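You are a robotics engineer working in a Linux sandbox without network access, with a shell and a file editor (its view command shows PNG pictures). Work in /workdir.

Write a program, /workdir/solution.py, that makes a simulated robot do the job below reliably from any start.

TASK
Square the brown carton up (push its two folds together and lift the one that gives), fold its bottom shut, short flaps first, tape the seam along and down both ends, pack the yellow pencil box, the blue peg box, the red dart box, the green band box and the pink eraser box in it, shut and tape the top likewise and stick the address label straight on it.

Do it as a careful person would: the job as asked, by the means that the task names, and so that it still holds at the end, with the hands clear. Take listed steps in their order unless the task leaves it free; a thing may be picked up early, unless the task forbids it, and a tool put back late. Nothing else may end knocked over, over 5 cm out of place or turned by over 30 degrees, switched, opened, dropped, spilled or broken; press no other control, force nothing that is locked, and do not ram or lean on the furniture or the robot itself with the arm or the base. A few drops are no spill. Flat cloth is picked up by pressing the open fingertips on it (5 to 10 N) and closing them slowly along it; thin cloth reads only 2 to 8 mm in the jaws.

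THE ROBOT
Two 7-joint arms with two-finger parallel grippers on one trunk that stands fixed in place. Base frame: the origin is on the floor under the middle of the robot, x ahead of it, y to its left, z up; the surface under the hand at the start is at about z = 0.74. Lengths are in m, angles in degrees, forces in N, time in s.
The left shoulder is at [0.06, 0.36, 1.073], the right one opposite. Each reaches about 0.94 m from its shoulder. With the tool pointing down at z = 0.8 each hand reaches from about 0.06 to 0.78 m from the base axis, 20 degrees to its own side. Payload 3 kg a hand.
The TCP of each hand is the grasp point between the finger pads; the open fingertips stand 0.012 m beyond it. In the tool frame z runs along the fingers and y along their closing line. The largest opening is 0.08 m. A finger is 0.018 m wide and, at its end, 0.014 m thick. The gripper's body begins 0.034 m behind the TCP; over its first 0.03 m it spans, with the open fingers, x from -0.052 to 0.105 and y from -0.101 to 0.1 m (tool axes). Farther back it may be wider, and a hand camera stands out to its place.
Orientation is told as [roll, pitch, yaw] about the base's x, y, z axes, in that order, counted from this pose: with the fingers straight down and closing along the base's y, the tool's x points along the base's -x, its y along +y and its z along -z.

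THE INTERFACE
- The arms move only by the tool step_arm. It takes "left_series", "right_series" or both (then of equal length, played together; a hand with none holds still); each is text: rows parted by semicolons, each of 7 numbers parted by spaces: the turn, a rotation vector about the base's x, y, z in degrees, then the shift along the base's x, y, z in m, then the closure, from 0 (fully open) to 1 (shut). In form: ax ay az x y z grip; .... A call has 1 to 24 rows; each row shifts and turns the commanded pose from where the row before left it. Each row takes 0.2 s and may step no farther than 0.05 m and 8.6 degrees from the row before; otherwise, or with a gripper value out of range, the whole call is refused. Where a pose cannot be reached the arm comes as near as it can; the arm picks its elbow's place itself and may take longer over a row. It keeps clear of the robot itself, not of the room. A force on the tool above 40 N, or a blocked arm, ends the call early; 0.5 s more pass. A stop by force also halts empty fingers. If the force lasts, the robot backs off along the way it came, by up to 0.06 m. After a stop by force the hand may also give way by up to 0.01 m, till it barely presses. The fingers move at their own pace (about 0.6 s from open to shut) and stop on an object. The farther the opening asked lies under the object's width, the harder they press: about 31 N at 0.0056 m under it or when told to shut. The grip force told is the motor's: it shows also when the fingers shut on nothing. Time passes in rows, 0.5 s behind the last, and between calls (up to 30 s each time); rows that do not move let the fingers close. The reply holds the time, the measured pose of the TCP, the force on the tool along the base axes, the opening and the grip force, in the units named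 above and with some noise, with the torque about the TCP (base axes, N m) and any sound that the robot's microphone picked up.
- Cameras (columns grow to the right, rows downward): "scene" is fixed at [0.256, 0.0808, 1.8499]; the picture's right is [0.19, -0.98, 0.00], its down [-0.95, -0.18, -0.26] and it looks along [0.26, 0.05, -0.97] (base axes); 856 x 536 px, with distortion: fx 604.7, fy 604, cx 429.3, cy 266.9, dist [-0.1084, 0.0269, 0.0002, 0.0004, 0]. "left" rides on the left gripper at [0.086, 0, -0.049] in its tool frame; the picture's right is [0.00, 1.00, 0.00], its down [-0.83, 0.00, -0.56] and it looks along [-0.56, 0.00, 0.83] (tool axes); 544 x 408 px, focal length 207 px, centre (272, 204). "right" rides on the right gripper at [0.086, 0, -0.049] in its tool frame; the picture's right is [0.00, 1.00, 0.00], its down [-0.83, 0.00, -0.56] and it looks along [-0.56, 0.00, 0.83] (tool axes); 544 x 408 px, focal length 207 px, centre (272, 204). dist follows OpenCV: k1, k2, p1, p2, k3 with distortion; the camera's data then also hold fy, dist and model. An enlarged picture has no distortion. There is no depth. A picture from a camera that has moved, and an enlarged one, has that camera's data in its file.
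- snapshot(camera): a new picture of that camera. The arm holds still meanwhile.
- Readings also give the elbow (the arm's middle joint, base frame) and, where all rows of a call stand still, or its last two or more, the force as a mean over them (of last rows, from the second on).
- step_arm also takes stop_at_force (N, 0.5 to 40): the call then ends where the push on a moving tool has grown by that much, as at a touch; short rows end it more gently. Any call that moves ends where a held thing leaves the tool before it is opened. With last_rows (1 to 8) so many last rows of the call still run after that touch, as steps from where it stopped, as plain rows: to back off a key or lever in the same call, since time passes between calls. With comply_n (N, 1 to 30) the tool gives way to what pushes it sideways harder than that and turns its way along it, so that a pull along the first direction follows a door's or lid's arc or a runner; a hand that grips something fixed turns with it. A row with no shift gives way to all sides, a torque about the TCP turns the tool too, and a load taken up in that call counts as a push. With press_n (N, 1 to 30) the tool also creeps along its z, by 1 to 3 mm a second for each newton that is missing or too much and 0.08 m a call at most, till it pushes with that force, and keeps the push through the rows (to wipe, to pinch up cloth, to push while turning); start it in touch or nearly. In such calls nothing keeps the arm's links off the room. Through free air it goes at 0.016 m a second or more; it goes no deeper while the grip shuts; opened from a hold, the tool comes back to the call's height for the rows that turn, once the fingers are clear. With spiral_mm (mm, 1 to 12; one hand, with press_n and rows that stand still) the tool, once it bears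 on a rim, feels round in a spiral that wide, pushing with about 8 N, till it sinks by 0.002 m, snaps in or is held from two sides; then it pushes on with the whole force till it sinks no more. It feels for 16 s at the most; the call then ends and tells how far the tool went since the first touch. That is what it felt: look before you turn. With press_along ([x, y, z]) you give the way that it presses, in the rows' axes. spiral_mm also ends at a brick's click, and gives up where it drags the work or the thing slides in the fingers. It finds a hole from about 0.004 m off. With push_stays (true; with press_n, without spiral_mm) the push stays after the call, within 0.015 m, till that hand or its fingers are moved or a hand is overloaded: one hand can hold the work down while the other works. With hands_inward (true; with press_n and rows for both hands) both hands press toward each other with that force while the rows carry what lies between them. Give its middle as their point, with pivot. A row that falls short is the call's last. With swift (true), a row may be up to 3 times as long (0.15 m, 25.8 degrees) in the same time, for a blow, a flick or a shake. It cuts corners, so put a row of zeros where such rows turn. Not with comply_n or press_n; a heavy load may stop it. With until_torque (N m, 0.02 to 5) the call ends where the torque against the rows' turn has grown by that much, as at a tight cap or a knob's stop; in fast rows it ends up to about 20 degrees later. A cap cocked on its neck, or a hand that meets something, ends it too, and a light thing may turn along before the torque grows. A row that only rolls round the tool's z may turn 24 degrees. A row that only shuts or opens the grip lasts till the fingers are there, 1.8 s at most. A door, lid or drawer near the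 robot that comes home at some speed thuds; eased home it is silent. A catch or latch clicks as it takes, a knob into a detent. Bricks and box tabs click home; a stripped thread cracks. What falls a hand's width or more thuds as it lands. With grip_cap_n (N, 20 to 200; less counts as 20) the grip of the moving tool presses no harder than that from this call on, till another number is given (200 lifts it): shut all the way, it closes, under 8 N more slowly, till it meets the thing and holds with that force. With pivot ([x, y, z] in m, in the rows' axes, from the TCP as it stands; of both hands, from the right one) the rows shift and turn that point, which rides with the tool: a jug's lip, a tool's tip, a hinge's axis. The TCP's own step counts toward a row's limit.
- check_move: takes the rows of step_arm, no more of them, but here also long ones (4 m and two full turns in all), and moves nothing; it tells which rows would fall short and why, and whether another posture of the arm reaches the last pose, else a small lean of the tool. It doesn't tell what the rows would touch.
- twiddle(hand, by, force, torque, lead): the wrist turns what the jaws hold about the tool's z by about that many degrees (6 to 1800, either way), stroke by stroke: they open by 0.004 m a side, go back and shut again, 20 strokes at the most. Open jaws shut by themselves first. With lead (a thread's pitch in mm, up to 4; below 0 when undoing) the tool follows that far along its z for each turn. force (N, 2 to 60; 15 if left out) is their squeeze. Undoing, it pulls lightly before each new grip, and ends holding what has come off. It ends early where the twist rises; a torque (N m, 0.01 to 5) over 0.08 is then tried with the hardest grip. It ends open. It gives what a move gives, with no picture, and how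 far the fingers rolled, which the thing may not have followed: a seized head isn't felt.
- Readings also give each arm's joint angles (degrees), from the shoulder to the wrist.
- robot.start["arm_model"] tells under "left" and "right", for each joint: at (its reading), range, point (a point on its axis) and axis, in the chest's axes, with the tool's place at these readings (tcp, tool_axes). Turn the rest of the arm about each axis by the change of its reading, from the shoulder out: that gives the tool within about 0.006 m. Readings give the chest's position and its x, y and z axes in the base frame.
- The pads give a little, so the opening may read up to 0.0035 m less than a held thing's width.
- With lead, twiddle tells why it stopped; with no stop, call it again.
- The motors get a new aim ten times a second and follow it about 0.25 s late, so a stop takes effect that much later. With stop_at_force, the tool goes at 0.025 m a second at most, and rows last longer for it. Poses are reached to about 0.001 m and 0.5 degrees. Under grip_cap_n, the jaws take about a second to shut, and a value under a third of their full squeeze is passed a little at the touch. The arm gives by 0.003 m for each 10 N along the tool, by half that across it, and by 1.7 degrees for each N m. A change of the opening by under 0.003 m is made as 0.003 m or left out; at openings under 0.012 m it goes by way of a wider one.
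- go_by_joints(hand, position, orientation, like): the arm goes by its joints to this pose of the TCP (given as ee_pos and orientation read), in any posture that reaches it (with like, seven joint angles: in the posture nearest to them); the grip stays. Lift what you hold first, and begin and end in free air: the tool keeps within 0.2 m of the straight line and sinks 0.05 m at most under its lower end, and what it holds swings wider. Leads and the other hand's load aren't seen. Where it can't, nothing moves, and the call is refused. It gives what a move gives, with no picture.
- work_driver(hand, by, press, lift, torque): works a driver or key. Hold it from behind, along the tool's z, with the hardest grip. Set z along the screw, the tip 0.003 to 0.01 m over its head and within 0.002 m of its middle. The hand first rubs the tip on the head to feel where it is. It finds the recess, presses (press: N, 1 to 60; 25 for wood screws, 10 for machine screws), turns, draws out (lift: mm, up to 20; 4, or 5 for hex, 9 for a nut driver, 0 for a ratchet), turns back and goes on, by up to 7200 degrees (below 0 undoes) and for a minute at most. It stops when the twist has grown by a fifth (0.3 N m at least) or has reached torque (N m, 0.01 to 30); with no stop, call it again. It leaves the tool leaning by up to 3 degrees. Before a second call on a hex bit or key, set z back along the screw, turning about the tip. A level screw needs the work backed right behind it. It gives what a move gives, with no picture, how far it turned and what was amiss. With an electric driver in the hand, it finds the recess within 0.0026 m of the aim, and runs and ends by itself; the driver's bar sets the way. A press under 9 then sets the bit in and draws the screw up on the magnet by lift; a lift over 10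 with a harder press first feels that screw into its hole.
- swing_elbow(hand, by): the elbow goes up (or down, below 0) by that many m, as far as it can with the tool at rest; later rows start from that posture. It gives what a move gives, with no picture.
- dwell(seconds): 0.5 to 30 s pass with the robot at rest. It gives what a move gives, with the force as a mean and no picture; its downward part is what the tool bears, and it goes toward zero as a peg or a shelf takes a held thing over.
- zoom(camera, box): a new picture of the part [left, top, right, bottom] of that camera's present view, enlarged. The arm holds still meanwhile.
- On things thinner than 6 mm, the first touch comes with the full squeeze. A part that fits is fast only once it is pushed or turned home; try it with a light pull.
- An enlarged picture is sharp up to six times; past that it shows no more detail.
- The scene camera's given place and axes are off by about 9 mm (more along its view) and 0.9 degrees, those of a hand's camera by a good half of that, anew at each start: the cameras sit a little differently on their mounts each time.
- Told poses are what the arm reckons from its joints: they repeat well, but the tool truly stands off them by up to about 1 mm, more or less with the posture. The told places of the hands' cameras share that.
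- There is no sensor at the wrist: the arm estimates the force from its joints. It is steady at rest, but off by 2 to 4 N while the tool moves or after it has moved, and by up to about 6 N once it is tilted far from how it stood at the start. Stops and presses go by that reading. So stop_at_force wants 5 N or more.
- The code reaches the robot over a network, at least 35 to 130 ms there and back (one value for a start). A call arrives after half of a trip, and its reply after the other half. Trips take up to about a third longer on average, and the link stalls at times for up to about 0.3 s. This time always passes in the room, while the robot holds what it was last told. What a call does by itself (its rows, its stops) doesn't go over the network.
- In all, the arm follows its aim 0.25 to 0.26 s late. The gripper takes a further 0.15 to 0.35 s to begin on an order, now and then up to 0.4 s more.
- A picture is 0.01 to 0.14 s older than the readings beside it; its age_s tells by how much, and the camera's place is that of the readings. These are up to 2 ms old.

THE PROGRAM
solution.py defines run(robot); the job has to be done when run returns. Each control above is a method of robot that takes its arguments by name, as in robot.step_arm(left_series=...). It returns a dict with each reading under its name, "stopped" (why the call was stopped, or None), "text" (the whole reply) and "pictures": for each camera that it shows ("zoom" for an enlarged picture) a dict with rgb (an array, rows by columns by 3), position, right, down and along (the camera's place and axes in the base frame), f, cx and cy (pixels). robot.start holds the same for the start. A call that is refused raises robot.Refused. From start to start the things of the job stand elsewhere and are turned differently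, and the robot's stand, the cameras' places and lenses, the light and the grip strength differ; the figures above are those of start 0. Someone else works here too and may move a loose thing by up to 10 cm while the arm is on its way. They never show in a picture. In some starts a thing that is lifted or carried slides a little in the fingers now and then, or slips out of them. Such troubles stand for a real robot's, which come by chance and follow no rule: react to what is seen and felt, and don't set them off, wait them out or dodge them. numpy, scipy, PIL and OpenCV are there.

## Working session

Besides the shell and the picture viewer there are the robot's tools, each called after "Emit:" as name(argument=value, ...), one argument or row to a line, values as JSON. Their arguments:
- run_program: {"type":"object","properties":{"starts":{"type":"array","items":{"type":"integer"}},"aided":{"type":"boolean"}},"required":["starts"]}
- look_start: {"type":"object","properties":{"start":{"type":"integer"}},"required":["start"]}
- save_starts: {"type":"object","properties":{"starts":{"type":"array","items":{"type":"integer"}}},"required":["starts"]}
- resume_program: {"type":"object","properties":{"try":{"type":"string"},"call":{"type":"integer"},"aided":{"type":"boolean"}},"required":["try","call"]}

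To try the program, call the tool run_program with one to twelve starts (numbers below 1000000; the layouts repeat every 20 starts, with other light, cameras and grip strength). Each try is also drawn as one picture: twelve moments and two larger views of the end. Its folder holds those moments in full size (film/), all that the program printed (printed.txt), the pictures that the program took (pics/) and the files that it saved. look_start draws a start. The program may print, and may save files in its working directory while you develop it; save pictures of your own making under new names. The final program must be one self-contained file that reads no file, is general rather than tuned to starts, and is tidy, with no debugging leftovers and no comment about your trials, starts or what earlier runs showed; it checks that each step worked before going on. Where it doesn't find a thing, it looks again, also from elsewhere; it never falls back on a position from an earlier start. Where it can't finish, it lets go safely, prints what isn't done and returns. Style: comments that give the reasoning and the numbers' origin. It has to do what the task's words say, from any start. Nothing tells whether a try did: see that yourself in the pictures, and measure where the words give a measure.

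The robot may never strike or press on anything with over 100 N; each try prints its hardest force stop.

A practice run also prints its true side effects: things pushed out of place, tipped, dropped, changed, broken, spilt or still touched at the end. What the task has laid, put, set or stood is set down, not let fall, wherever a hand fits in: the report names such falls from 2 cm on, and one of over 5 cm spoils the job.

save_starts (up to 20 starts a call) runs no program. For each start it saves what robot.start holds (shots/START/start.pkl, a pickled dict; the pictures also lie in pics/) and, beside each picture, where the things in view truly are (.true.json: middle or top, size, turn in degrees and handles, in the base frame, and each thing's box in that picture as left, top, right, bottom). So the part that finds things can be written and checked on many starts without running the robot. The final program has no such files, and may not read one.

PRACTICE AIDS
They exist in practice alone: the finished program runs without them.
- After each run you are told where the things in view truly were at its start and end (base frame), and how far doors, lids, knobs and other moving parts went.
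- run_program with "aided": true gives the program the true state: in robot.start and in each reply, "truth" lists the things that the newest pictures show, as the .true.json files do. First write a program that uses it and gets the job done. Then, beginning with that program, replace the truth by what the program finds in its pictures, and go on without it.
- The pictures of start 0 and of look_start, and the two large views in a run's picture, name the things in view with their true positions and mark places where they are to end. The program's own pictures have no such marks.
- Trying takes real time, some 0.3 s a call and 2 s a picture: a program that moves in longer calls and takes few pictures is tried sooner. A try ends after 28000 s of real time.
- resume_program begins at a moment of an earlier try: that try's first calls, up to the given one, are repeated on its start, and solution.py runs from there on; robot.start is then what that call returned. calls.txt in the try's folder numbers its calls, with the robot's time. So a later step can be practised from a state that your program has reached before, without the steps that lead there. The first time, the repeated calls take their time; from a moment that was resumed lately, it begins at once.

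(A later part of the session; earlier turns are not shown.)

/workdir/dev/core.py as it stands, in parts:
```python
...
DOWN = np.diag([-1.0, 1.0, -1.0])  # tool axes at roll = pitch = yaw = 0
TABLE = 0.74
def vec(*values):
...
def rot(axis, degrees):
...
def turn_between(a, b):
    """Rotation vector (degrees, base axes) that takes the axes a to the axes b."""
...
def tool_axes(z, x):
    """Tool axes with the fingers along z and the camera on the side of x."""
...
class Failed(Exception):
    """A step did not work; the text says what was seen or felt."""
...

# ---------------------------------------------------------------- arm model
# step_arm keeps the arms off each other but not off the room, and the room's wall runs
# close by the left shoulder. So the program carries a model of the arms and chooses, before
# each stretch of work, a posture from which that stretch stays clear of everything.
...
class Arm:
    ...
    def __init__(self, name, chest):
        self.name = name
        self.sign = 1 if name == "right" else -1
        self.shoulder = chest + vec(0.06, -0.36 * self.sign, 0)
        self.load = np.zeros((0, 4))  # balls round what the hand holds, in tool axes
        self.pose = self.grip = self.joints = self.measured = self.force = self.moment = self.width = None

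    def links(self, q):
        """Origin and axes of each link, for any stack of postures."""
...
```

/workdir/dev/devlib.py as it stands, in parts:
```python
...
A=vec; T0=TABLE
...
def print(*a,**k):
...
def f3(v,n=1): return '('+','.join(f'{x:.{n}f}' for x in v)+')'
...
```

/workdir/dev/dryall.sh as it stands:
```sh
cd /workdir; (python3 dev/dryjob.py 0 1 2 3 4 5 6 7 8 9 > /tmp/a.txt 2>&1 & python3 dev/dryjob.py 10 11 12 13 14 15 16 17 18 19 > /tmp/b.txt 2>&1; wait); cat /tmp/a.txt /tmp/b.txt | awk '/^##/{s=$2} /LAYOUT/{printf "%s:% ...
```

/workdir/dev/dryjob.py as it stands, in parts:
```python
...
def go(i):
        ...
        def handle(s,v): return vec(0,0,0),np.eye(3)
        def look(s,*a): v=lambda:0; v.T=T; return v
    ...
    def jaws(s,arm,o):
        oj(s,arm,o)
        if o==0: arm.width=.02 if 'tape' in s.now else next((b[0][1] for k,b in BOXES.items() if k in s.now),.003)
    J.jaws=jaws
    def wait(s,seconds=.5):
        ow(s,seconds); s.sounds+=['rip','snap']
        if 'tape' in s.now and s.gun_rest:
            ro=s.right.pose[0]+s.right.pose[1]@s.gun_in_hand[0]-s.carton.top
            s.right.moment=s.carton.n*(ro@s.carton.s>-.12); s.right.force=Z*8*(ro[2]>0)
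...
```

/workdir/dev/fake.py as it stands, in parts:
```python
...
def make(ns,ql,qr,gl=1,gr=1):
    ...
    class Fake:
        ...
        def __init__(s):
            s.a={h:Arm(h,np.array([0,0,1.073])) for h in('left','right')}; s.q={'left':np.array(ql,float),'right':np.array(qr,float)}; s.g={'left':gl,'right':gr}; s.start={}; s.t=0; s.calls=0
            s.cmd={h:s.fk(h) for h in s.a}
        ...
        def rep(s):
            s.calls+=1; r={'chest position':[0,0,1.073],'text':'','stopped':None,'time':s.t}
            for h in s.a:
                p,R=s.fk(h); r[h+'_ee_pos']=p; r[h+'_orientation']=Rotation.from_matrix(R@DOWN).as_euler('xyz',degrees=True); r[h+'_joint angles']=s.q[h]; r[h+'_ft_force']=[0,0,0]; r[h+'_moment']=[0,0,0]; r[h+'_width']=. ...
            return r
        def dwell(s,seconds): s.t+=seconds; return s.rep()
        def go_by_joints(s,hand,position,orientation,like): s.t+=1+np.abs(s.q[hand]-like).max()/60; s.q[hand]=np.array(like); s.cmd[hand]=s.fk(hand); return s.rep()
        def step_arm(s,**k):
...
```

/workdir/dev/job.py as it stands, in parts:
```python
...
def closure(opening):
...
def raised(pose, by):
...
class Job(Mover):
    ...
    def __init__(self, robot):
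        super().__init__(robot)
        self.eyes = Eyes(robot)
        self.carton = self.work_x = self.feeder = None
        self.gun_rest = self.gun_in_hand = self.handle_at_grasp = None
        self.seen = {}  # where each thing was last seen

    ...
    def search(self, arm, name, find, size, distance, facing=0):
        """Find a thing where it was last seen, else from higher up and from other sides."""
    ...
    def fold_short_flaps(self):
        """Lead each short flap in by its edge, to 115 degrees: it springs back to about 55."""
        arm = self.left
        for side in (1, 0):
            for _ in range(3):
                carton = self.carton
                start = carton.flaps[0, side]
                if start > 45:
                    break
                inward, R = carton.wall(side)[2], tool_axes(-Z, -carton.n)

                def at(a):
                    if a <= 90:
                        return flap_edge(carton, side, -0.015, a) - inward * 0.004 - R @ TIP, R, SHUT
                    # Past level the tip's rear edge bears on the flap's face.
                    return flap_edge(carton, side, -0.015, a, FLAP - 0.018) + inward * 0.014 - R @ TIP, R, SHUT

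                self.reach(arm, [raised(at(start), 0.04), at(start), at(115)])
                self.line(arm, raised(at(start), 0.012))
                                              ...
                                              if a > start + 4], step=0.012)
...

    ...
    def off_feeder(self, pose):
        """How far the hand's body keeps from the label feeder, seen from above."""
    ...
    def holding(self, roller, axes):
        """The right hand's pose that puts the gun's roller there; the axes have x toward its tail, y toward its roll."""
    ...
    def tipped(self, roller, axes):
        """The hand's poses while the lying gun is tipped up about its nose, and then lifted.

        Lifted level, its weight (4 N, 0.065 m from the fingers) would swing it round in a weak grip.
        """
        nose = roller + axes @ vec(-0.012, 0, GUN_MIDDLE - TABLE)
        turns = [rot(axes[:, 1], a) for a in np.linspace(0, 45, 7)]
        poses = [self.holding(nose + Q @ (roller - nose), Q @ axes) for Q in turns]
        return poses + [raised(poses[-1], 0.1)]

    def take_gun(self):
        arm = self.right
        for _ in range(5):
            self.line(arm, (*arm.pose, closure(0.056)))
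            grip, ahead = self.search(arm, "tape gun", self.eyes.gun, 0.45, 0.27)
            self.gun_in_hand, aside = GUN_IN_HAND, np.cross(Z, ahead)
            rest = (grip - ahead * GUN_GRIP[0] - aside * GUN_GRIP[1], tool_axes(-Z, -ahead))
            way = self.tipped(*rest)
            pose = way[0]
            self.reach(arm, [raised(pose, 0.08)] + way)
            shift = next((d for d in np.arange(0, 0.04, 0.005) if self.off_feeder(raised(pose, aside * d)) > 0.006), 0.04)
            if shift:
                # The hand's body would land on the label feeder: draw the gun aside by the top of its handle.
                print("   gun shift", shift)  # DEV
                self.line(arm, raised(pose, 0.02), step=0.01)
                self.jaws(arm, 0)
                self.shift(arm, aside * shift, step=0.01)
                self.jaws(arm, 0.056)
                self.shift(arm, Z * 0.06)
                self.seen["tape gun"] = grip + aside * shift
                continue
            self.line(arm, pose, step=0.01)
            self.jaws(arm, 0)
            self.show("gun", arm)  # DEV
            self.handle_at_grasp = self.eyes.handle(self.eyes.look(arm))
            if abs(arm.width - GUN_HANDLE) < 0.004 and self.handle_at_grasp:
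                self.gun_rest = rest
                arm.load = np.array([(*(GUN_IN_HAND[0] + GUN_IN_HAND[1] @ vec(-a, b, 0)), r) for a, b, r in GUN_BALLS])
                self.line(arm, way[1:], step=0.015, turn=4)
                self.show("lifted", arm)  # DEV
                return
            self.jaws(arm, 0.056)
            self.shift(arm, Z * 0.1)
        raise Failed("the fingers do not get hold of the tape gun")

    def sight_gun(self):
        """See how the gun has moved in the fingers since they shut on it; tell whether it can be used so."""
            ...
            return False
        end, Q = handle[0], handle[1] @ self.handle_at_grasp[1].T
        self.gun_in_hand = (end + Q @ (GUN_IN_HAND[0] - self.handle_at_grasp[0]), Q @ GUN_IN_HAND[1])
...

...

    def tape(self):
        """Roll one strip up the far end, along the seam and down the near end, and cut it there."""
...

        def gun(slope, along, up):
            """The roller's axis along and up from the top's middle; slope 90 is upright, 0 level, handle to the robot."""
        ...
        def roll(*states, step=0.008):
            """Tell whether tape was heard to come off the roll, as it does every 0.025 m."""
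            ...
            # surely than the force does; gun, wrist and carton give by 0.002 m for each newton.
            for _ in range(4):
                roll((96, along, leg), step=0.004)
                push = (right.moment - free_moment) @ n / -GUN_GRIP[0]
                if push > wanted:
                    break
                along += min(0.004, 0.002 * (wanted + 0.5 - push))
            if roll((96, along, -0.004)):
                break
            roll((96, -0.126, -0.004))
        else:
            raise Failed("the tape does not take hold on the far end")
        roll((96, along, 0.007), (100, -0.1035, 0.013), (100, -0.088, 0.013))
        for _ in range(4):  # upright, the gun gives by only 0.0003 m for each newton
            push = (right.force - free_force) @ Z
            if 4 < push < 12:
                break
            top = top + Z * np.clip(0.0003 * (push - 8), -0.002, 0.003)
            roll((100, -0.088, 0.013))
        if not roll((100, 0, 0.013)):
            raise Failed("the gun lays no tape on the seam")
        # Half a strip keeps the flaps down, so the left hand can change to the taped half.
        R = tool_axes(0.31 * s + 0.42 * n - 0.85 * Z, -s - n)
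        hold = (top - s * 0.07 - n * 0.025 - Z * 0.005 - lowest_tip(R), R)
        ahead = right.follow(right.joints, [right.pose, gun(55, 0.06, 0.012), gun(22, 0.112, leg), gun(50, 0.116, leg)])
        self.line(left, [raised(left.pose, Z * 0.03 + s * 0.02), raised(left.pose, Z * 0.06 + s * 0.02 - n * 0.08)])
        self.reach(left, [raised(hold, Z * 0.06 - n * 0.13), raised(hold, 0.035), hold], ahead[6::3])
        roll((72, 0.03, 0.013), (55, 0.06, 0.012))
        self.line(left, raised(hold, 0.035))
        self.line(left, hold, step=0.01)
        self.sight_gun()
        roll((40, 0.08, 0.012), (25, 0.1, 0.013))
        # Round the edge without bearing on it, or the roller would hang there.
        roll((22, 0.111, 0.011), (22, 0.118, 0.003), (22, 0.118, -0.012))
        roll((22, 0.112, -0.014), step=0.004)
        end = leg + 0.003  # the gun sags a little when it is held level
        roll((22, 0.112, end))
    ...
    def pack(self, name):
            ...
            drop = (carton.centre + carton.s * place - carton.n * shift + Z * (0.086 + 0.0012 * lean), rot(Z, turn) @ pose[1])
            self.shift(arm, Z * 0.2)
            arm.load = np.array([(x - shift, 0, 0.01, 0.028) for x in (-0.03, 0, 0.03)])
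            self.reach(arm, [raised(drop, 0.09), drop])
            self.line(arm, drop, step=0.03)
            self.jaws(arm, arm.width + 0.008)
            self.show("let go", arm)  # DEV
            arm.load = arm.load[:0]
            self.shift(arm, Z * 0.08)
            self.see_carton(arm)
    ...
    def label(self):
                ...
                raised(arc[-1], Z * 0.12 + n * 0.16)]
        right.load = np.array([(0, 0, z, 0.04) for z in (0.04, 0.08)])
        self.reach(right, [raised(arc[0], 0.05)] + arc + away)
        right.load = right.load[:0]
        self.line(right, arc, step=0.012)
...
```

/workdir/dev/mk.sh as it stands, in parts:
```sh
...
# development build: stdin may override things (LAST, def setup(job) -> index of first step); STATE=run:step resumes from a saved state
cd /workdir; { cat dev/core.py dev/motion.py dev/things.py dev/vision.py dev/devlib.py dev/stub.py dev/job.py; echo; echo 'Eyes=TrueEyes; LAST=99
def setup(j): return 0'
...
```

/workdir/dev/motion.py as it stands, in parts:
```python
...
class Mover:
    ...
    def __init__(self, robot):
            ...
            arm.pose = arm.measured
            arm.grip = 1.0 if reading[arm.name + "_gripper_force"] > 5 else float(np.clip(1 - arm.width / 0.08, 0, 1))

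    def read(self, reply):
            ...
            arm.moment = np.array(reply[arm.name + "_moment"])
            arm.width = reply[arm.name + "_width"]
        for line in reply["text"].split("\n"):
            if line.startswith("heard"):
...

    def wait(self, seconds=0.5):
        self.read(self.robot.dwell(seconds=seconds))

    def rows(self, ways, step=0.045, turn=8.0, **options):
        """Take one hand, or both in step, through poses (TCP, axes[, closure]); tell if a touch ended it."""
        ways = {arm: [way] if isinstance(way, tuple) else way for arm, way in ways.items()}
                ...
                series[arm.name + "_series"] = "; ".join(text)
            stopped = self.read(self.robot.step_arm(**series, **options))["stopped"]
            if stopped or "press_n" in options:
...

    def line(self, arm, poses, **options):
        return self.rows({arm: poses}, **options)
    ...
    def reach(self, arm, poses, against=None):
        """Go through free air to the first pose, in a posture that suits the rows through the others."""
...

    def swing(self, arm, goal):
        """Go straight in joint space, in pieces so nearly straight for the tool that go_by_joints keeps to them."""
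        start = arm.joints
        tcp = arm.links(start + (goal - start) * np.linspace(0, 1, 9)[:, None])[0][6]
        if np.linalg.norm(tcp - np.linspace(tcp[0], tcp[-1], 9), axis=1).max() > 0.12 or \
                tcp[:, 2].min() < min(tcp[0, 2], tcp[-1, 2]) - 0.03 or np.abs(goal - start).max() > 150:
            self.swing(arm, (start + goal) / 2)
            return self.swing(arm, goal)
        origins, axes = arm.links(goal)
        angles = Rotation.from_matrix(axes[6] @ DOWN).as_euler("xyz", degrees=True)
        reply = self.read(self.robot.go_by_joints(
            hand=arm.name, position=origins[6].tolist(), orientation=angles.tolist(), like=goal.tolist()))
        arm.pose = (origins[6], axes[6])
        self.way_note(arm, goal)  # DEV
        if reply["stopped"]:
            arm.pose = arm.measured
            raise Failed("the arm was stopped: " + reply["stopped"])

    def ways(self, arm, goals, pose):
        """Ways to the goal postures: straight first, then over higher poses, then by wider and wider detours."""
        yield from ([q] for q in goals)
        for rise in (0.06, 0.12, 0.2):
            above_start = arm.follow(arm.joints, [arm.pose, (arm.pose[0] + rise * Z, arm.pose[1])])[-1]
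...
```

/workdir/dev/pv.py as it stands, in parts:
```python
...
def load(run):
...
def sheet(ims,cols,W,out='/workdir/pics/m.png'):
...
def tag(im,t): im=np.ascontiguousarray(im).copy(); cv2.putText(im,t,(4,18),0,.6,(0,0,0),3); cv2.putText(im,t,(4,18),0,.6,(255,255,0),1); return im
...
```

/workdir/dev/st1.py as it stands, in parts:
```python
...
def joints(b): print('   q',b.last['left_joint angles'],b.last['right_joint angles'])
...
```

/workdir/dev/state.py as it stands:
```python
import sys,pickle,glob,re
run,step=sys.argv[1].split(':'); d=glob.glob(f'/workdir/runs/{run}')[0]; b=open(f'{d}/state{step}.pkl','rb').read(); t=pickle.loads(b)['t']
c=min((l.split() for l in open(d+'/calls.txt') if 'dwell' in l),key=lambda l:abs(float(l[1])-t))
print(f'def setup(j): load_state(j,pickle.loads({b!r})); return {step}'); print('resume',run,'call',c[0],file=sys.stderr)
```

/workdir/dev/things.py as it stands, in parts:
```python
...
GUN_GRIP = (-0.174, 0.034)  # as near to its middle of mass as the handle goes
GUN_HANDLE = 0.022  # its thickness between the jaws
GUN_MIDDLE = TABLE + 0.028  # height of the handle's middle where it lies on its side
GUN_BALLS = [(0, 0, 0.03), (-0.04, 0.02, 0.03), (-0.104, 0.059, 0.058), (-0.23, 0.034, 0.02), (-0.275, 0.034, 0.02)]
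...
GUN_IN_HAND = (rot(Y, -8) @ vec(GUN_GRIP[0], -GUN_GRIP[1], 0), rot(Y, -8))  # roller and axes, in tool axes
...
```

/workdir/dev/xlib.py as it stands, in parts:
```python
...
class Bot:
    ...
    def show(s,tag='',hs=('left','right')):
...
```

Emit:
resume_program(
  try="077_start13",
  call=113,
  aided=true,
)

```text
start 13: the program crashed; ended at 205 s after 9 calls; force stops 1, the hardest at 40 N; side effects: kit carton back bottom is still touched; kit carton front bottom is still touched; kit gun is still touched; picture: runs/078_start13/film.png
truly, at the start (base frame, m): brown carton middle [0.528, 0.043, 0.742], turned -107.0 degrees; yellow pencil box middle [0.638, 0.315, 0.754], turned -155.0 degrees; brown carton inside top [0.49, 0.054, 0.813], turned -107.0 degrees; blue peg box middle [0.605, 0.394, 0.76], turned -155.0 degrees; red dart box middle [0.566, 0.469, 0.755], turned -155.0 degrees; green band box middle [0.525, 0.3, 0.761], turned -155.0 degrees; pink eraser box middle [0.482, 0.391, 0.757], turned -155.0 degrees; address label middle [0.537, -0.5, 0.815], turned -92.0 degrees; grey stock tray middle [0.56, 0.372, 0.746], turned -155.0 degrees; brown carton back top flap middle [0.566, -0.114, 0.751], turned to 0.0 degrees (shut 90.0, open 0.0); brown carton back wall middle [0.488, -0.091, 0.751], turned to 178.0 degrees (shut 90.0, open 0.0); brown carton left bottom flap middle [0.463, 0.094, 0.748], turned to 0.0 degrees (shut 90.0, open 0.0); brown carton back bottom flap middle [0.41, -0.068, 0.751], turned to 0.0 degrees (shut 90.0, open 0.0); red tape gun middle [0.564, -0.296, 0.769], turned -8.0 degrees; brown carton front bottom flap middle [0.45, 0.066, 0.742], turned to 0.0 degrees (shut 90.0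, open 0.0); brown carton front top flap middle [0.606, 0.02, 0.742], turned to 0.0 degrees (shut 90.0, open 0.0)
truly, at the end (base frame, m): brown carton middle [0.513, 0.132, 0.856], turned 179.0 degrees; yellow pencil box middle [0.638, 0.315, 0.754], turned -155.0 degrees; brown carton inside top [0.512, 0.06, 0.896], turned 179.0 degrees; blue peg box middle [0.605, 0.394, 0.76], turned -155.0 degrees; red dart box middle [0.566, 0.469, 0.755], turned -155.0 degrees; green band box middle [0.525, 0.3, 0.761], turned -155.0 degrees; pink eraser box middle [0.482, 0.391, 0.757], turned -155.0 degrees; address label middle [0.537, -0.5, 0.815], turned -92.0 degrees; red tape gun middle [0.503, -0.355, 0.769], turned 3.0 degrees; brown carton right wall middle [0.41, 0.06, 0.856], turned to 89.6 degrees (shut 90.0, open 0.0); brown carton back bottom flap middle [0.511, 0.023, 0.904], turned to 87.5 degrees (shut 90.0, open 0.0); brown carton front bottom flap middle [0.513, 0.096, 0.904], turned to 87.5 degrees (shut 90.0, open 0.0); brown carton back wall middle [0.511, -0.012, 0.856], turned to 90.4 degrees (shut 90.0, open 0.0); brown carton left bottom flap middle [0.578, 0.059, 0.899], turned to 89.5 degrees (shut 90.0, open 0.0); brown carton right top flap middle [0.411, 0.061, 0.779], turned to 0.6 degrees (shut 90.0, open 0.0); brown carton back top flap middle [0.511, -0.012, 0.775], turned to 0.7 degrees (shut 90.0, open 0.0)
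truly, parts that move: brown carton back top flap turns from 90 (shut) to 0 (open) degrees: 0 at the start, 0 to 1.2 on the way, 0.7 at the end; brown carton back wall turns from 90 (shut) to 0 (open) degrees: 178 at the start, 45 to 178 on the way, 90.4 at the end; brown carton left bottom flap turns from 90 (shut) to 0 (open) degrees: 0 at the start, 0 to 109 on the way, 89.5 at the end; brown carton back bottom flap turns from 90 (shut) to 0 (open) degrees: 0 at the start, -1.5 to 90.3 on the way, 87.5 at the end; brown carton front bottom flap turns from 90 (shut) to 0 (open) degrees: 0 at the start, -1.3 to 90.3 on the way, 87.5 at the end; brown carton front top flap turns from 90 (shut) to 0 (open) degrees: 0 at the start, 0 to 2.5 on the way, 1.6 at the end; brown carton left wall turns from 90 (shut) to 0 (open) degrees: 2 at the start, 2 to 135 on the way, 89.6 at the end; brown carton left top flap turns from 90 (shut) to 0 (open) degrees: 0 at the start, 0 to 0 on the way, 0 at the end
grasp grip 23.1 w 0.0219 z (0.525,-0.309,0.768) ([0.564, -0.297, 0.769], -8.0, 0) []
the arm was stopped: stopped in row 12 (right hand): the held thing left the tool; the commanded pose is now the measured one
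lost grip 18.2 w 0.0 z (0.526,-0.309,0.902) ([0.503, -0.355, 0.769], 3.0, 0) []
Traceback (most recent call last):
  File "solution.py", line 1358, in setup
    try: j.shift(r,Z*.2,step=.012); rep('up'); j.shift(r,X*.05); j.shift(r,-X*.05); rep('moved'); j.shift(r,-Z*.2,step=.02)
         ~~~~~~~^^^^^^^^^^^^^^^^^^
  File "solution.py", line 261, in shift
    return self.line(arm, (arm.pose[0] + by, arm.pose[1]), **options)
           ~~~~~~~~~^^^^^^^^^^^^^^^^^^^^^^^^^^^^^^^^^^^^^^^^^^^^^^^^^
  File "solution.py", line 258, in line
    return self.rows({arm: poses}, **options)
           ~~~~~~~~~^^^^^^^^^^^^^^^^^^^^^^^^^
  File "solution.py", line 254, in rows
    raise Failed("the arm was stopped: " + stopped)
<run_path>.Failed: the arm was stopped: stopped in row 12 (right hand): the held thing left the tool; the commanded pose is now the measured one

During handling of the above exception, another exception occurred:

Traceback (most recent call last):
  File "solution.py", line 1363, in run
    j=Job(robot); j.eyes.job=j; k=setup(j)
                                  ~~~~~^^^
  File "solution.py", line 1360, in setup
    builtins.print(e); rep('lost'); j.jaws(r,.056); j.line(r,(A(.525,-.309,.768),r.pose[1]),step=.01); j.jaws(r,0); rep('regrasp')
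                                                    ~~~~~~^^^^^^^^^^^^^^^^^^^^^^^^^^^^^^^^^^^^^^^^^^^
  File "solution.py", line 258, in line
    return self.rows({arm: poses}, **options)
           ~~~~~~~~~^^^^^^^^^^^^^^^^^^^^^^^^^
  File "solution.py", line 254, in rows
    raise Failed("the arm was stopped: " + stopped)
<run_path>.Failed: the arm was stopped: stopped in row 11 (right hand): the force on the tool passed its limit at 40 N (the readings are from after the stop); the commanded pose is now the measured one
```

```bash
cd /workdir
tail -12 runs/077_start2/calls.txt | tr '\n' ';'; dev/mk.sh <<'E'
def setup(j):
    r=j.right; q0=r.joints.copy(); goal=A(24,32,-5,87,108,78,65)
    def go(q):
        o,a=r.links(q)
        try: t=j.read(j.robot.go_by_joints(hand='right',position=o[6].tolist(),orientation=Rotation.from_matrix(a[6]@DOWN).as_euler('xyz',degrees=True).tolist(),like=q.tolist())); return f3(r.joints,0)
        except j.robot.Refused as e: return str(e)
    for f in (1,.85,.7,.5,.75,1,0,.5,0): builtins.print(f,go(q0+(goal-q0)*f))
    return 99
E
```

```text
104 177.2 s go_by_joints;105 177.2 s zoom;106 179.1 s step_arm;107 182.8 s go_by_joints;108 182.8 s zoom;109 184.1 s go_by_joints;110 186.3 s step_arm;111 187.4 s step_arm;112 188.5 s dwell;113 188.5 s snapshot;114 192.9 s step_arm;115 193.2 s zoom;
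```

Emit:
resume_program(
  try="077_start2",
  call=114,
)

```text
start 2: the program ran to its end; ended at 205 s after 10 calls; force stops 0; side effects: kit carton back bottom is still touched; kit carton front bottom is still touched; kit gun is still touched; picture: runs/079_start2/film.png
truly, at the start (base frame, m): brown carton middle [0.567, 0.186, 0.742], turned -102.0 degrees; yellow pencil box middle [0.821, 0.501, 0.754], turned -101.0 degrees; brown carton inside top [0.528, 0.194, 0.813], turned -102.0 degrees; blue peg box middle [0.738, 0.52, 0.76], turned -101.0 degrees; red dart box middle [0.655, 0.534, 0.755], turned -101.0 degrees; green band box middle [0.766, 0.4, 0.761], turned -101.0 degrees; pink eraser box middle [0.668, 0.42, 0.757], turned -101.0 degrees; address label middle [0.625, -0.361, 0.815], turned -89.0 degrees; brown carton back bottom flap middle [0.459, 0.065, 0.751], turned to 0.0 degrees (shut 90.0, open 0.0); brown carton back wall middle [0.539, 0.049, 0.751], turned to 178.0 degrees (shut 90.0, open 0.0); brown carton front bottom flap middle [0.487, 0.202, 0.742], turned to 0.0 degrees (shut 90.0, open 0.0); brown carton back top flap middle [0.619, 0.032, 0.751], turned to 0.0 degrees (shut 90.0, open 0.0); brown carton left bottom flap middle [0.497, 0.231, 0.748], turned to 0.0 degrees (shut 90.0, open 0.0); brown carton left wall middle [0.573, 0.215, 0.748], turned to 2.0 degrees (shut 90.0, open 0.0); red tape gun middle [0.589, -0.155, 0.769], turned 2.0 degrees; grey stock tray middle [0.729, 0.471, 0.746], turned -101.0 degrees
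truly, at the end (base frame, m): brown carton middle [0.522, 0.136, 0.856], turned -178.0 degrees; yellow pencil box middle [0.821, 0.501, 0.754], turned -101.0 degrees; brown carton inside top [0.524, 0.064, 0.896], turned -178.0 degrees; blue peg box middle [0.738, 0.52, 0.76], turned -101.0 degrees; red dart box middle [0.655, 0.534, 0.755], turned -101.0 degrees; green band box middle [0.766, 0.4, 0.761], turned -101.0 degrees; pink eraser box middle [0.668, 0.42, 0.757], turned -101.0 degrees; address label middle [0.625, -0.361, 0.815], turned -89.0 degrees; brown carton right bottom flap middle [0.458, 0.061, 0.898], turned to 90.0 degrees (shut 90.0, open 0.0); red tape gun middle [0.653, -0.154, 0.967], turned 2.0 degrees; brown carton right wall middle [0.422, 0.06, 0.856], turned to 89.8 degrees (shut 90.0, open 0.0); brown carton back bottom flap middle [0.525, 0.028, 0.902], turned to 90.3 degrees (shut 90.0, open 0.0); brown carton front bottom flap middle [0.523, 0.1, 0.902], turned to 90.3 degrees (shut 90.0, open 0.0); brown carton back wall middle [0.527, -0.008, 0.856], turned to 90.2 degrees (shut 90.0, open 0.0); brown carton left bottom flap middle [0.59, 0.066, 0.898], turned to 90.0 degrees (shut 90.0, open 0.0); brown carton right top flap middle [0.423, 0.06, 0.779], turned to 1.0 degrees (shut 90.0, open 0.0)
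truly, parts that move: brown carton back bottom flap turns from 90 (shut) to 0 (open) degrees: 0 at the start, -0.7 to 90.3 on the way, 90.3 at the end; brown carton back wall turns from 90 (shut) to 0 (open) degrees: 178 at the start, 45 to 178 on the way, 90.2 at the end; brown carton front bottom flap turns from 90 (shut) to 0 (open) degrees: 0 at the start, -1.4 to 90.3 on the way, 90.3 at the end; brown carton back top flap turns from 90 (shut) to 0 (open) degrees: 0 at the start, -0.7 to 1.3 on the way, -0.3 at the end; brown carton left bottom flap turns from 90 (shut) to 0 (open) degrees: 0 at the start, 0 to 109.1 on the way, 90 at the end; brown carton left wall turns from 90 (shut) to 0 (open) degrees: 2 at the start, 2 to 135 on the way, 89.8 at the end; brown carton front top flap turns from 90 (shut) to 0 (open) degrees: 0 at the start, 0 to 2.7 on the way, 1.9 at the end; brown carton left top flap turns from 90 (shut) to 0 (open) degrees: 0 at the start, 0 to 0 on the way, 0 at the end
1 it found no way there; nothing moved
0.85 it found no way there; nothing moved
0.7 (19,40,0,74,77,94,51)
0.5 (16,45,3,65,57,104,42)
0.75 (22,38,-3,76,83,92,54)
1 (26,32,-7,87,109,78,65)
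0 it found no way there; nothing moved
0.5 (16,45,4,65,57,104,42)
0 (9,57,11,44,6,130,19)
```

```bash
cd /workdir; python3 - <<'E'
s=open('dev/core.py').read()
s=s.replace('''

# ---------------------------------------------------------------- arm model''','''

class Lost(Failed):
    """What a hand carried has slipped out of it."""


# ---------------------------------------------------------------- arm model''')
s=s.replace('''        self.pose = self.grip = self.joints = self.measured = self.force = self.moment = self.width = None
''','''        self.held = 0.0  # the width of that thing
        self.pose = self.grip = None  # as last told
        self.joints = self.measured = self.force = self.moment = self.width = self.squeeze = None  # as last read

    def carry(self, balls=()):
        """Note what the hand holds from now on; with no balls, that it is empty."""
        self.load = np.reshape(balls, (-1, 4))
        self.held = self.width if len(self.load) else 0.0
''')
open('dev/core.py','w').write(s)

s=open('dev/motion.py').read()
s=s.replace('''            arm.width = reply[arm.name + "_width"]
''','''            arm.width, arm.squeeze = reply[arm.name + "_width"], reply[arm.name + "_gripper_force"]
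''').replace('''1.0 if reply[arm.name + "_gripper_force"] > 5''','''1.0 if arm.squeeze > 5''').replace('''1.0 if reading[arm.name + "_gripper_force"] > 5''','''1.0 if arm.squeeze > 5''')
s=s.replace('''    def wait(self, seconds=0.5):
        self.read(self.robot.dwell(seconds=seconds))
''','''    def check(self, stopped, moved=()):
        """After a call: raise what went wrong in it."""
        if stopped:
            for arm in moved:
                arm.pose = arm.measured
        for arm in self.arms:
            if arm.width < arm.held / 2 - 0.002 or arm in moved and "left the tool" in (stopped or ""):
                arm.carry()
                raise Lost(f"what the {arm.name} hand held has slipped out of it")
        if stopped:
            raise Failed("the arm was stopped: " + stopped)

    def wait(self, seconds=0.5):
        self.check(self.read(self.robot.dwell(seconds=seconds))["stopped"])
''')
a=s.index('''            stopped = self.read(self.robot.step_arm'''); b=s.index("    def line(self")
s=s[:a]+'''            self.check(self.read(self.robot.step_arm(**series))["stopped"], lines)

'''+s[b:]
s=s.replace('''    def rows(self, ways, step=0.045, turn=8.0, **options):
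        """Take one hand, or both in step, through poses (TCP, axes[, closure]); tell if a touch ended it."""''','''    def rows(self, ways, step=0.045, turn=8.0):
        """Take one hand, or both in step, through poses (TCP, axes[, closure]), by so many m and degrees a row."""''')
s=s.replace('''        return self.rows({arm: poses}, **options)''','''        self.rows({arm: poses}, **options)''').replace("        return self.line(arm, (arm.pose[0] + by","        self.line(arm, (arm.pose[0] + by")
a=s.index("    def swing(self"); b=s.index("    def ways(self")
s=s[:a]+'''    def swing(self, arm, goal):
        """Go straight in joint space, in pieces so nearly straight for the tool that go_by_joints keeps to them."""
        start = arm.joints
        origins, axes = arm.links(start + (goal - start) * np.linspace(0, 1, 9)[:, None])
        tcp, R = origins[6], axes[6][-1]
        if np.linalg.norm(tcp - np.linspace(tcp[0], tcp[-1], 9), axis=1).max() < 0.12 and \\
                tcp[:, 2].min() > min(tcp[0, 2], tcp[-1, 2]) - 0.03 and np.abs(goal - start).max() < 150:
            angles = Rotation.from_matrix(R @ DOWN).as_euler("xyz", degrees=True)
            try:
                reply = self.read(self.robot.go_by_joints(
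                    hand=arm.name, position=tcp[-1].tolist(), orientation=angles.tolist(), like=goal.tolist()))
            except self.robot.Refused:  # it refuses wide turns of a loaded hand, but not their halves
                if np.abs(goal - start).max() < 25:
                    raise
            else:
                arm.pose = (tcp[-1], R)
                self.way_note(arm, goal)  # DEV
                return self.check(reply["stopped"], [arm])
        self.swing(arm, (start + goal) / 2)
        self.swing(arm, goal)

'''+s[b:]
open('dev/motion.py','w').write(s)

s=open('dev/job.py').read()
s=s.replace('''        """The hand's poses while the lying gun is tipped up about its nose, and then lifted.

        Lifted level, its weight (4 N, 0.065 m from the fingers) would swing it round in a weak grip.
        """
        nose = roller + axes @ vec(-0.012, 0, GUN_MIDDLE - TABLE)
        turns = [rot(axes[:, 1], a) for a in np.linspace(0, 45, 7)]
        poses = [self.holding(nose + Q @ (roller - nose), Q @ axes) for Q in turns]
        return poses + [raised(poses[-1], 0.1)]
''','''        """The hand's poses while the lying gun is tipped up about its nose, and then lifted.

        Held level, its weight (4 N, 0.065 m from the fingers) swings it round in a grip of under
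        23 N. So it is tipped till its lever is short enough for the grip that this hand has.
        """
        nose = roller + axes @ vec(-0.012, 0, GUN_MIDDLE - TABLE)
        turns = [rot(axes[:, 1], a) for a in np.linspace(0, np.degrees(np.arccos(np.clip(self.strength / 25, 0.7, 1))), 5)]
        poses = [self.holding(nose + Q @ (roller - nose), Q @ axes) for Q in turns]
        return poses + [raised(poses[-1], 0.15)]
''')
a=s.index("    def take_gun(self):"); b=s.index("    def sight_gun")
s=s[:a]+'''    def take_gun(self):
        arm = self.right
        for _ in range(6):
            self.line(arm, (*arm.pose, closure(0.056)))
            grip, ahead = self.search(arm, "tape gun", self.eyes.gun, 0.45, 0.27)
            self.gun_in_hand, aside = GUN_IN_HAND, np.cross(Z, ahead)
            lying = (grip - ahead * GUN_GRIP[0] - aside * GUN_GRIP[1], tool_axes(-Z, -ahead))
            pose = self.holding(*lying)
            self.reach(arm, [raised(pose, 0.08)] + self.tipped(*lying))
            shift = next((d for d in np.arange(0, 0.04, 0.005) if self.off_feeder(raised(pose, aside * d)) > 0.006), 0.04)
            if shift:
                # The hand's body would land on the label feeder: draw the gun aside by the top of its handle.
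                print("   gun shift", shift)  # DEV
                self.line(arm, raised(pose, 0.02), step=0.01)
                self.jaws(arm, 0)
                self.shift(arm, aside * shift, step=0.01)
                self.jaws(arm, 0.056)
                self.shift(arm, Z * 0.06)
                self.seen["tape gun"] = grip + aside * shift
                continue
            self.line(arm, pose, step=0.01)
            self.jaws(arm, 0)
            self.show(f"gun {arm.squeeze}", arm)  # DEV
            self.handle_at_grasp = self.eyes.handle(self.eyes.look(arm))
            if abs(arm.width - GUN_HANDLE) < 0.004 and self.handle_at_grasp:
                self.gun_home, self.strength = self.gun_home or lying, arm.squeeze
                arm.carry([(*(GUN_IN_HAND[0] + GUN_IN_HAND[1] @ vec(-a, b, 0)), r) for a, b, r in GUN_BALLS])
                self.line(arm, self.tipped(*lying)[1:], step=0.015, turn=4)
                return
            self.jaws(arm, 0.056)
            self.shift(arm, Z * 0.1)
        raise Failed("the fingers do not get hold of the tape gun")

'''+s[b:]
a=s.index("        end, Q = handle[0]"); b=s.index("    def tape(self):")
s=s[:a]+'''        Q = handle[1] @ self.handle_at_grasp[1].T
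        # Where the spot that was between the pads is now; the picture tells that to about 0.003 m.
        slide = handle[0] - Q @ self.handle_at_grasp[0]
        print("   in hand", f3(slide * 1e3), f3(turn_between(np.eye(3), Q)))  # DEV
        slide[np.abs(slide) < vec(0.004, 1, 0.001)] = 0
        self.gun_in_hand = (slide + Q @ GUN_IN_HAND[0], Q @ GUN_IN_HAND[1])
        return np.linalg.norm(slide) < 0.008 and np.linalg.norm(turn_between(np.eye(3), Q)) < 8

    def return_gun(self):
        """Lay it back where it lay when it was first lifted."""
        arm, way = self.right, self.tipped(*self.gun_home)[::-1]
        self.reach(arm, way + [raised(way[-1], 0.09)])
        self.line(arm, way[1:], step=0.015, turn=4)
        self.show("laid", arm)  # DEV
        arm.carry()
        self.jaws(arm, 0.056)
        self.seen["tape gun"], self.gun_home = arm.pose[0], None
        self.shift(arm, Z * 0.09)

'''+s[b:]
s=s.replace("self.gun_rest = self.gun_in_hand = self.handle_at_grasp = None\n","self.gun_home = self.gun_in_hand = self.handle_at_grasp = None\n        self.strength = 20.0  # the right hand's squeeze in N: a weak one, till it has been read\n")
a=s.index("        for _ in range(3):\n            self.take_gun()"); b=s.index('''        if not roll((100, 0, 0.013)):''')
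s=s[:a]+'''        for _ in range(4):
            try:
                self.take_gun()
                self.reach(right, [gun(96, -0.126, 0.1), gun(96, -0.126, leg), gun(100, -0.1035, 0.013), gun(100, 0, 0.013)])
                if self.sight_gun():
                    break
                self.return_gun()
            except Lost as lost:
                print("!!", lost)  # DEV
                self.seen["tape gun"] = vec(*right.pose[0][:2], GUN_MIDDLE)
        else:
            raise Failed("the tape gun does not stay put in the fingers")
        for wanted in (5.5, 7):
            roll((96, -0.126, leg), step=0.03)
            free_force, free_moment = right.force, right.moment
            # The tape takes hold from about 4 N on. Over the gun's length the moment tells that more
            # surely than the force does; gun, wrist and carton give by 0.002 m for each newton, or
            # by more where that moment pries weak jaws apart.
            for along in np.arange(-0.109, -0.096, 0.003):
                if roll((96, along, leg), step=0.004) or (right.moment - free_moment) @ n > -GUN_GRIP[0] * wanted:
                    break
            if roll((96, along + 0.002, leg), (96, along + 0.002, -0.004)):
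                break
            roll((96, -0.126, -0.004))
        else:
            raise Failed("the tape does not take hold on the far end")
        # Round each edge without bearing on it, or the roller would hang there.
        roll((96, -0.114, 0.004), (99, -0.11, 0.015), (100, -0.1035, 0.018), (100, -0.088, 0.018), (100, -0.088, 0.013))
        for _ in range(4):  # upright, the gun gives by only 0.0003 m for each newton
            push = ((right.force - free_force) @ Z + (right.measured[0] - right.pose[0]) @ Z / 0.0003) / 2
            if 5 < push < 11:
                break
            top = top + Z * np.clip(0.0003 * (push - 8), -0.002, 0.003)
            roll((100, -0.088, 0.013))
'''+s[b:]
s=s.replace("        # Round the edge without bearing on it, or the roller would hang there.\n","")
s=s.replace('''            self.shift(arm, Z * 0.2)
            arm.load = np.array([(x - shift, 0, 0.01, 0.028) for x in (-0.03, 0, 0.03)])
            self.reach(arm, [raised(drop, 0.09), drop])
            self.line(arm, drop, step=0.03)
            self.jaws(arm, arm.width + 0.008)
            self.show("let go", arm)  # DEV
            arm.load = arm.load[:0]
''','''            arm.carry([(x - shift, 0, 0.01, 0.028) for x in (-0.03, 0, 0.03)])
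            try:
                self.shift(arm, Z * 0.2, step=0.03)
                self.reach(arm, [raised(drop, 0.09), drop])
                self.eyes.look(arm)  # DEV
                self.line(arm, drop, step=0.015)
            except Lost as lost:
                print("!!", lost, name, arm.pose[0])  # DEV
                self.seen[name] = vec(*arm.pose[0][:2], middle[2])
                continue
            arm.carry()
            self.jaws(arm, arm.width + 0.008)
            self.show("let go", arm)  # DEV
''')
s=s.replace("        right.load = np.array([(0, 0, z, 0.04) for z in (0.04, 0.08)])","        right.carry([(0, 0, z, 0.04) for z in (0.04, 0.08)])").replace("        right.load = right.load[:0]","        right.carry()")
open('dev/job.py','w').write(s)
s=open('dev/dryjob.py').read(); s=s.replace("s.gun_rest","s.gun_home").replace("        if o==0: arm.width=","        if o==0: r.w[arm.name]=arm.width=").replace("        oj(s,arm,o)\n","        r.w[arm.name]=0; oj(s,arm,o)\n"); open('dev/dryjob.py','w').write(s)
s=open('dev/fake.py').read(); s=s.replace("s.start={};","s.start={}; s.w={'left':0,'right':0};").replace("=.08*(1-s.g[h]); r[h+'_gripper_force']=0","=max(s.w[h],.08*(1-s.g[h])); r[h+'_gripper_force']=20*(s.g[h]>.99)"); open('dev/fake.py','w').write(s)
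E
dev/mk.sh </dev/null; bash dev/dryall.sh | grep -v "^13:\|^$" | tr '\n' ' '; python3 dev/pv.py 077_start17 3 520 "tape the" >/dev/null;  python3 - <<'E'
exec(open('/workdir/dev/off.py').read())
V=[v for v in load('077_start17') if 'tape' in v['step'] and v['arm']=='left' or 'label' in v['step']]; print([(v['n'],v.get('kind')) for v in V])
sheet([tag(v['pic']['rgb'],str(v['n'])) for v in V],3,520)
E
```

```text
0:5/570 1:4/590  2:5/580 3:5/584 4:4/585 5:5/609  6:5/580 7:5/583 8:5/575 9:7/584 10:9/608  11:7/598  12:5/587  14:5/587 15:7/577  16:7/577 17:8/592 18:7/582  19:6/579  [(20, 'carton'), (21, None), (22, None), (44, 'carton'), (45, None), (46, None), (47, 'carton'), (48, 'label'), (49, None)]
```

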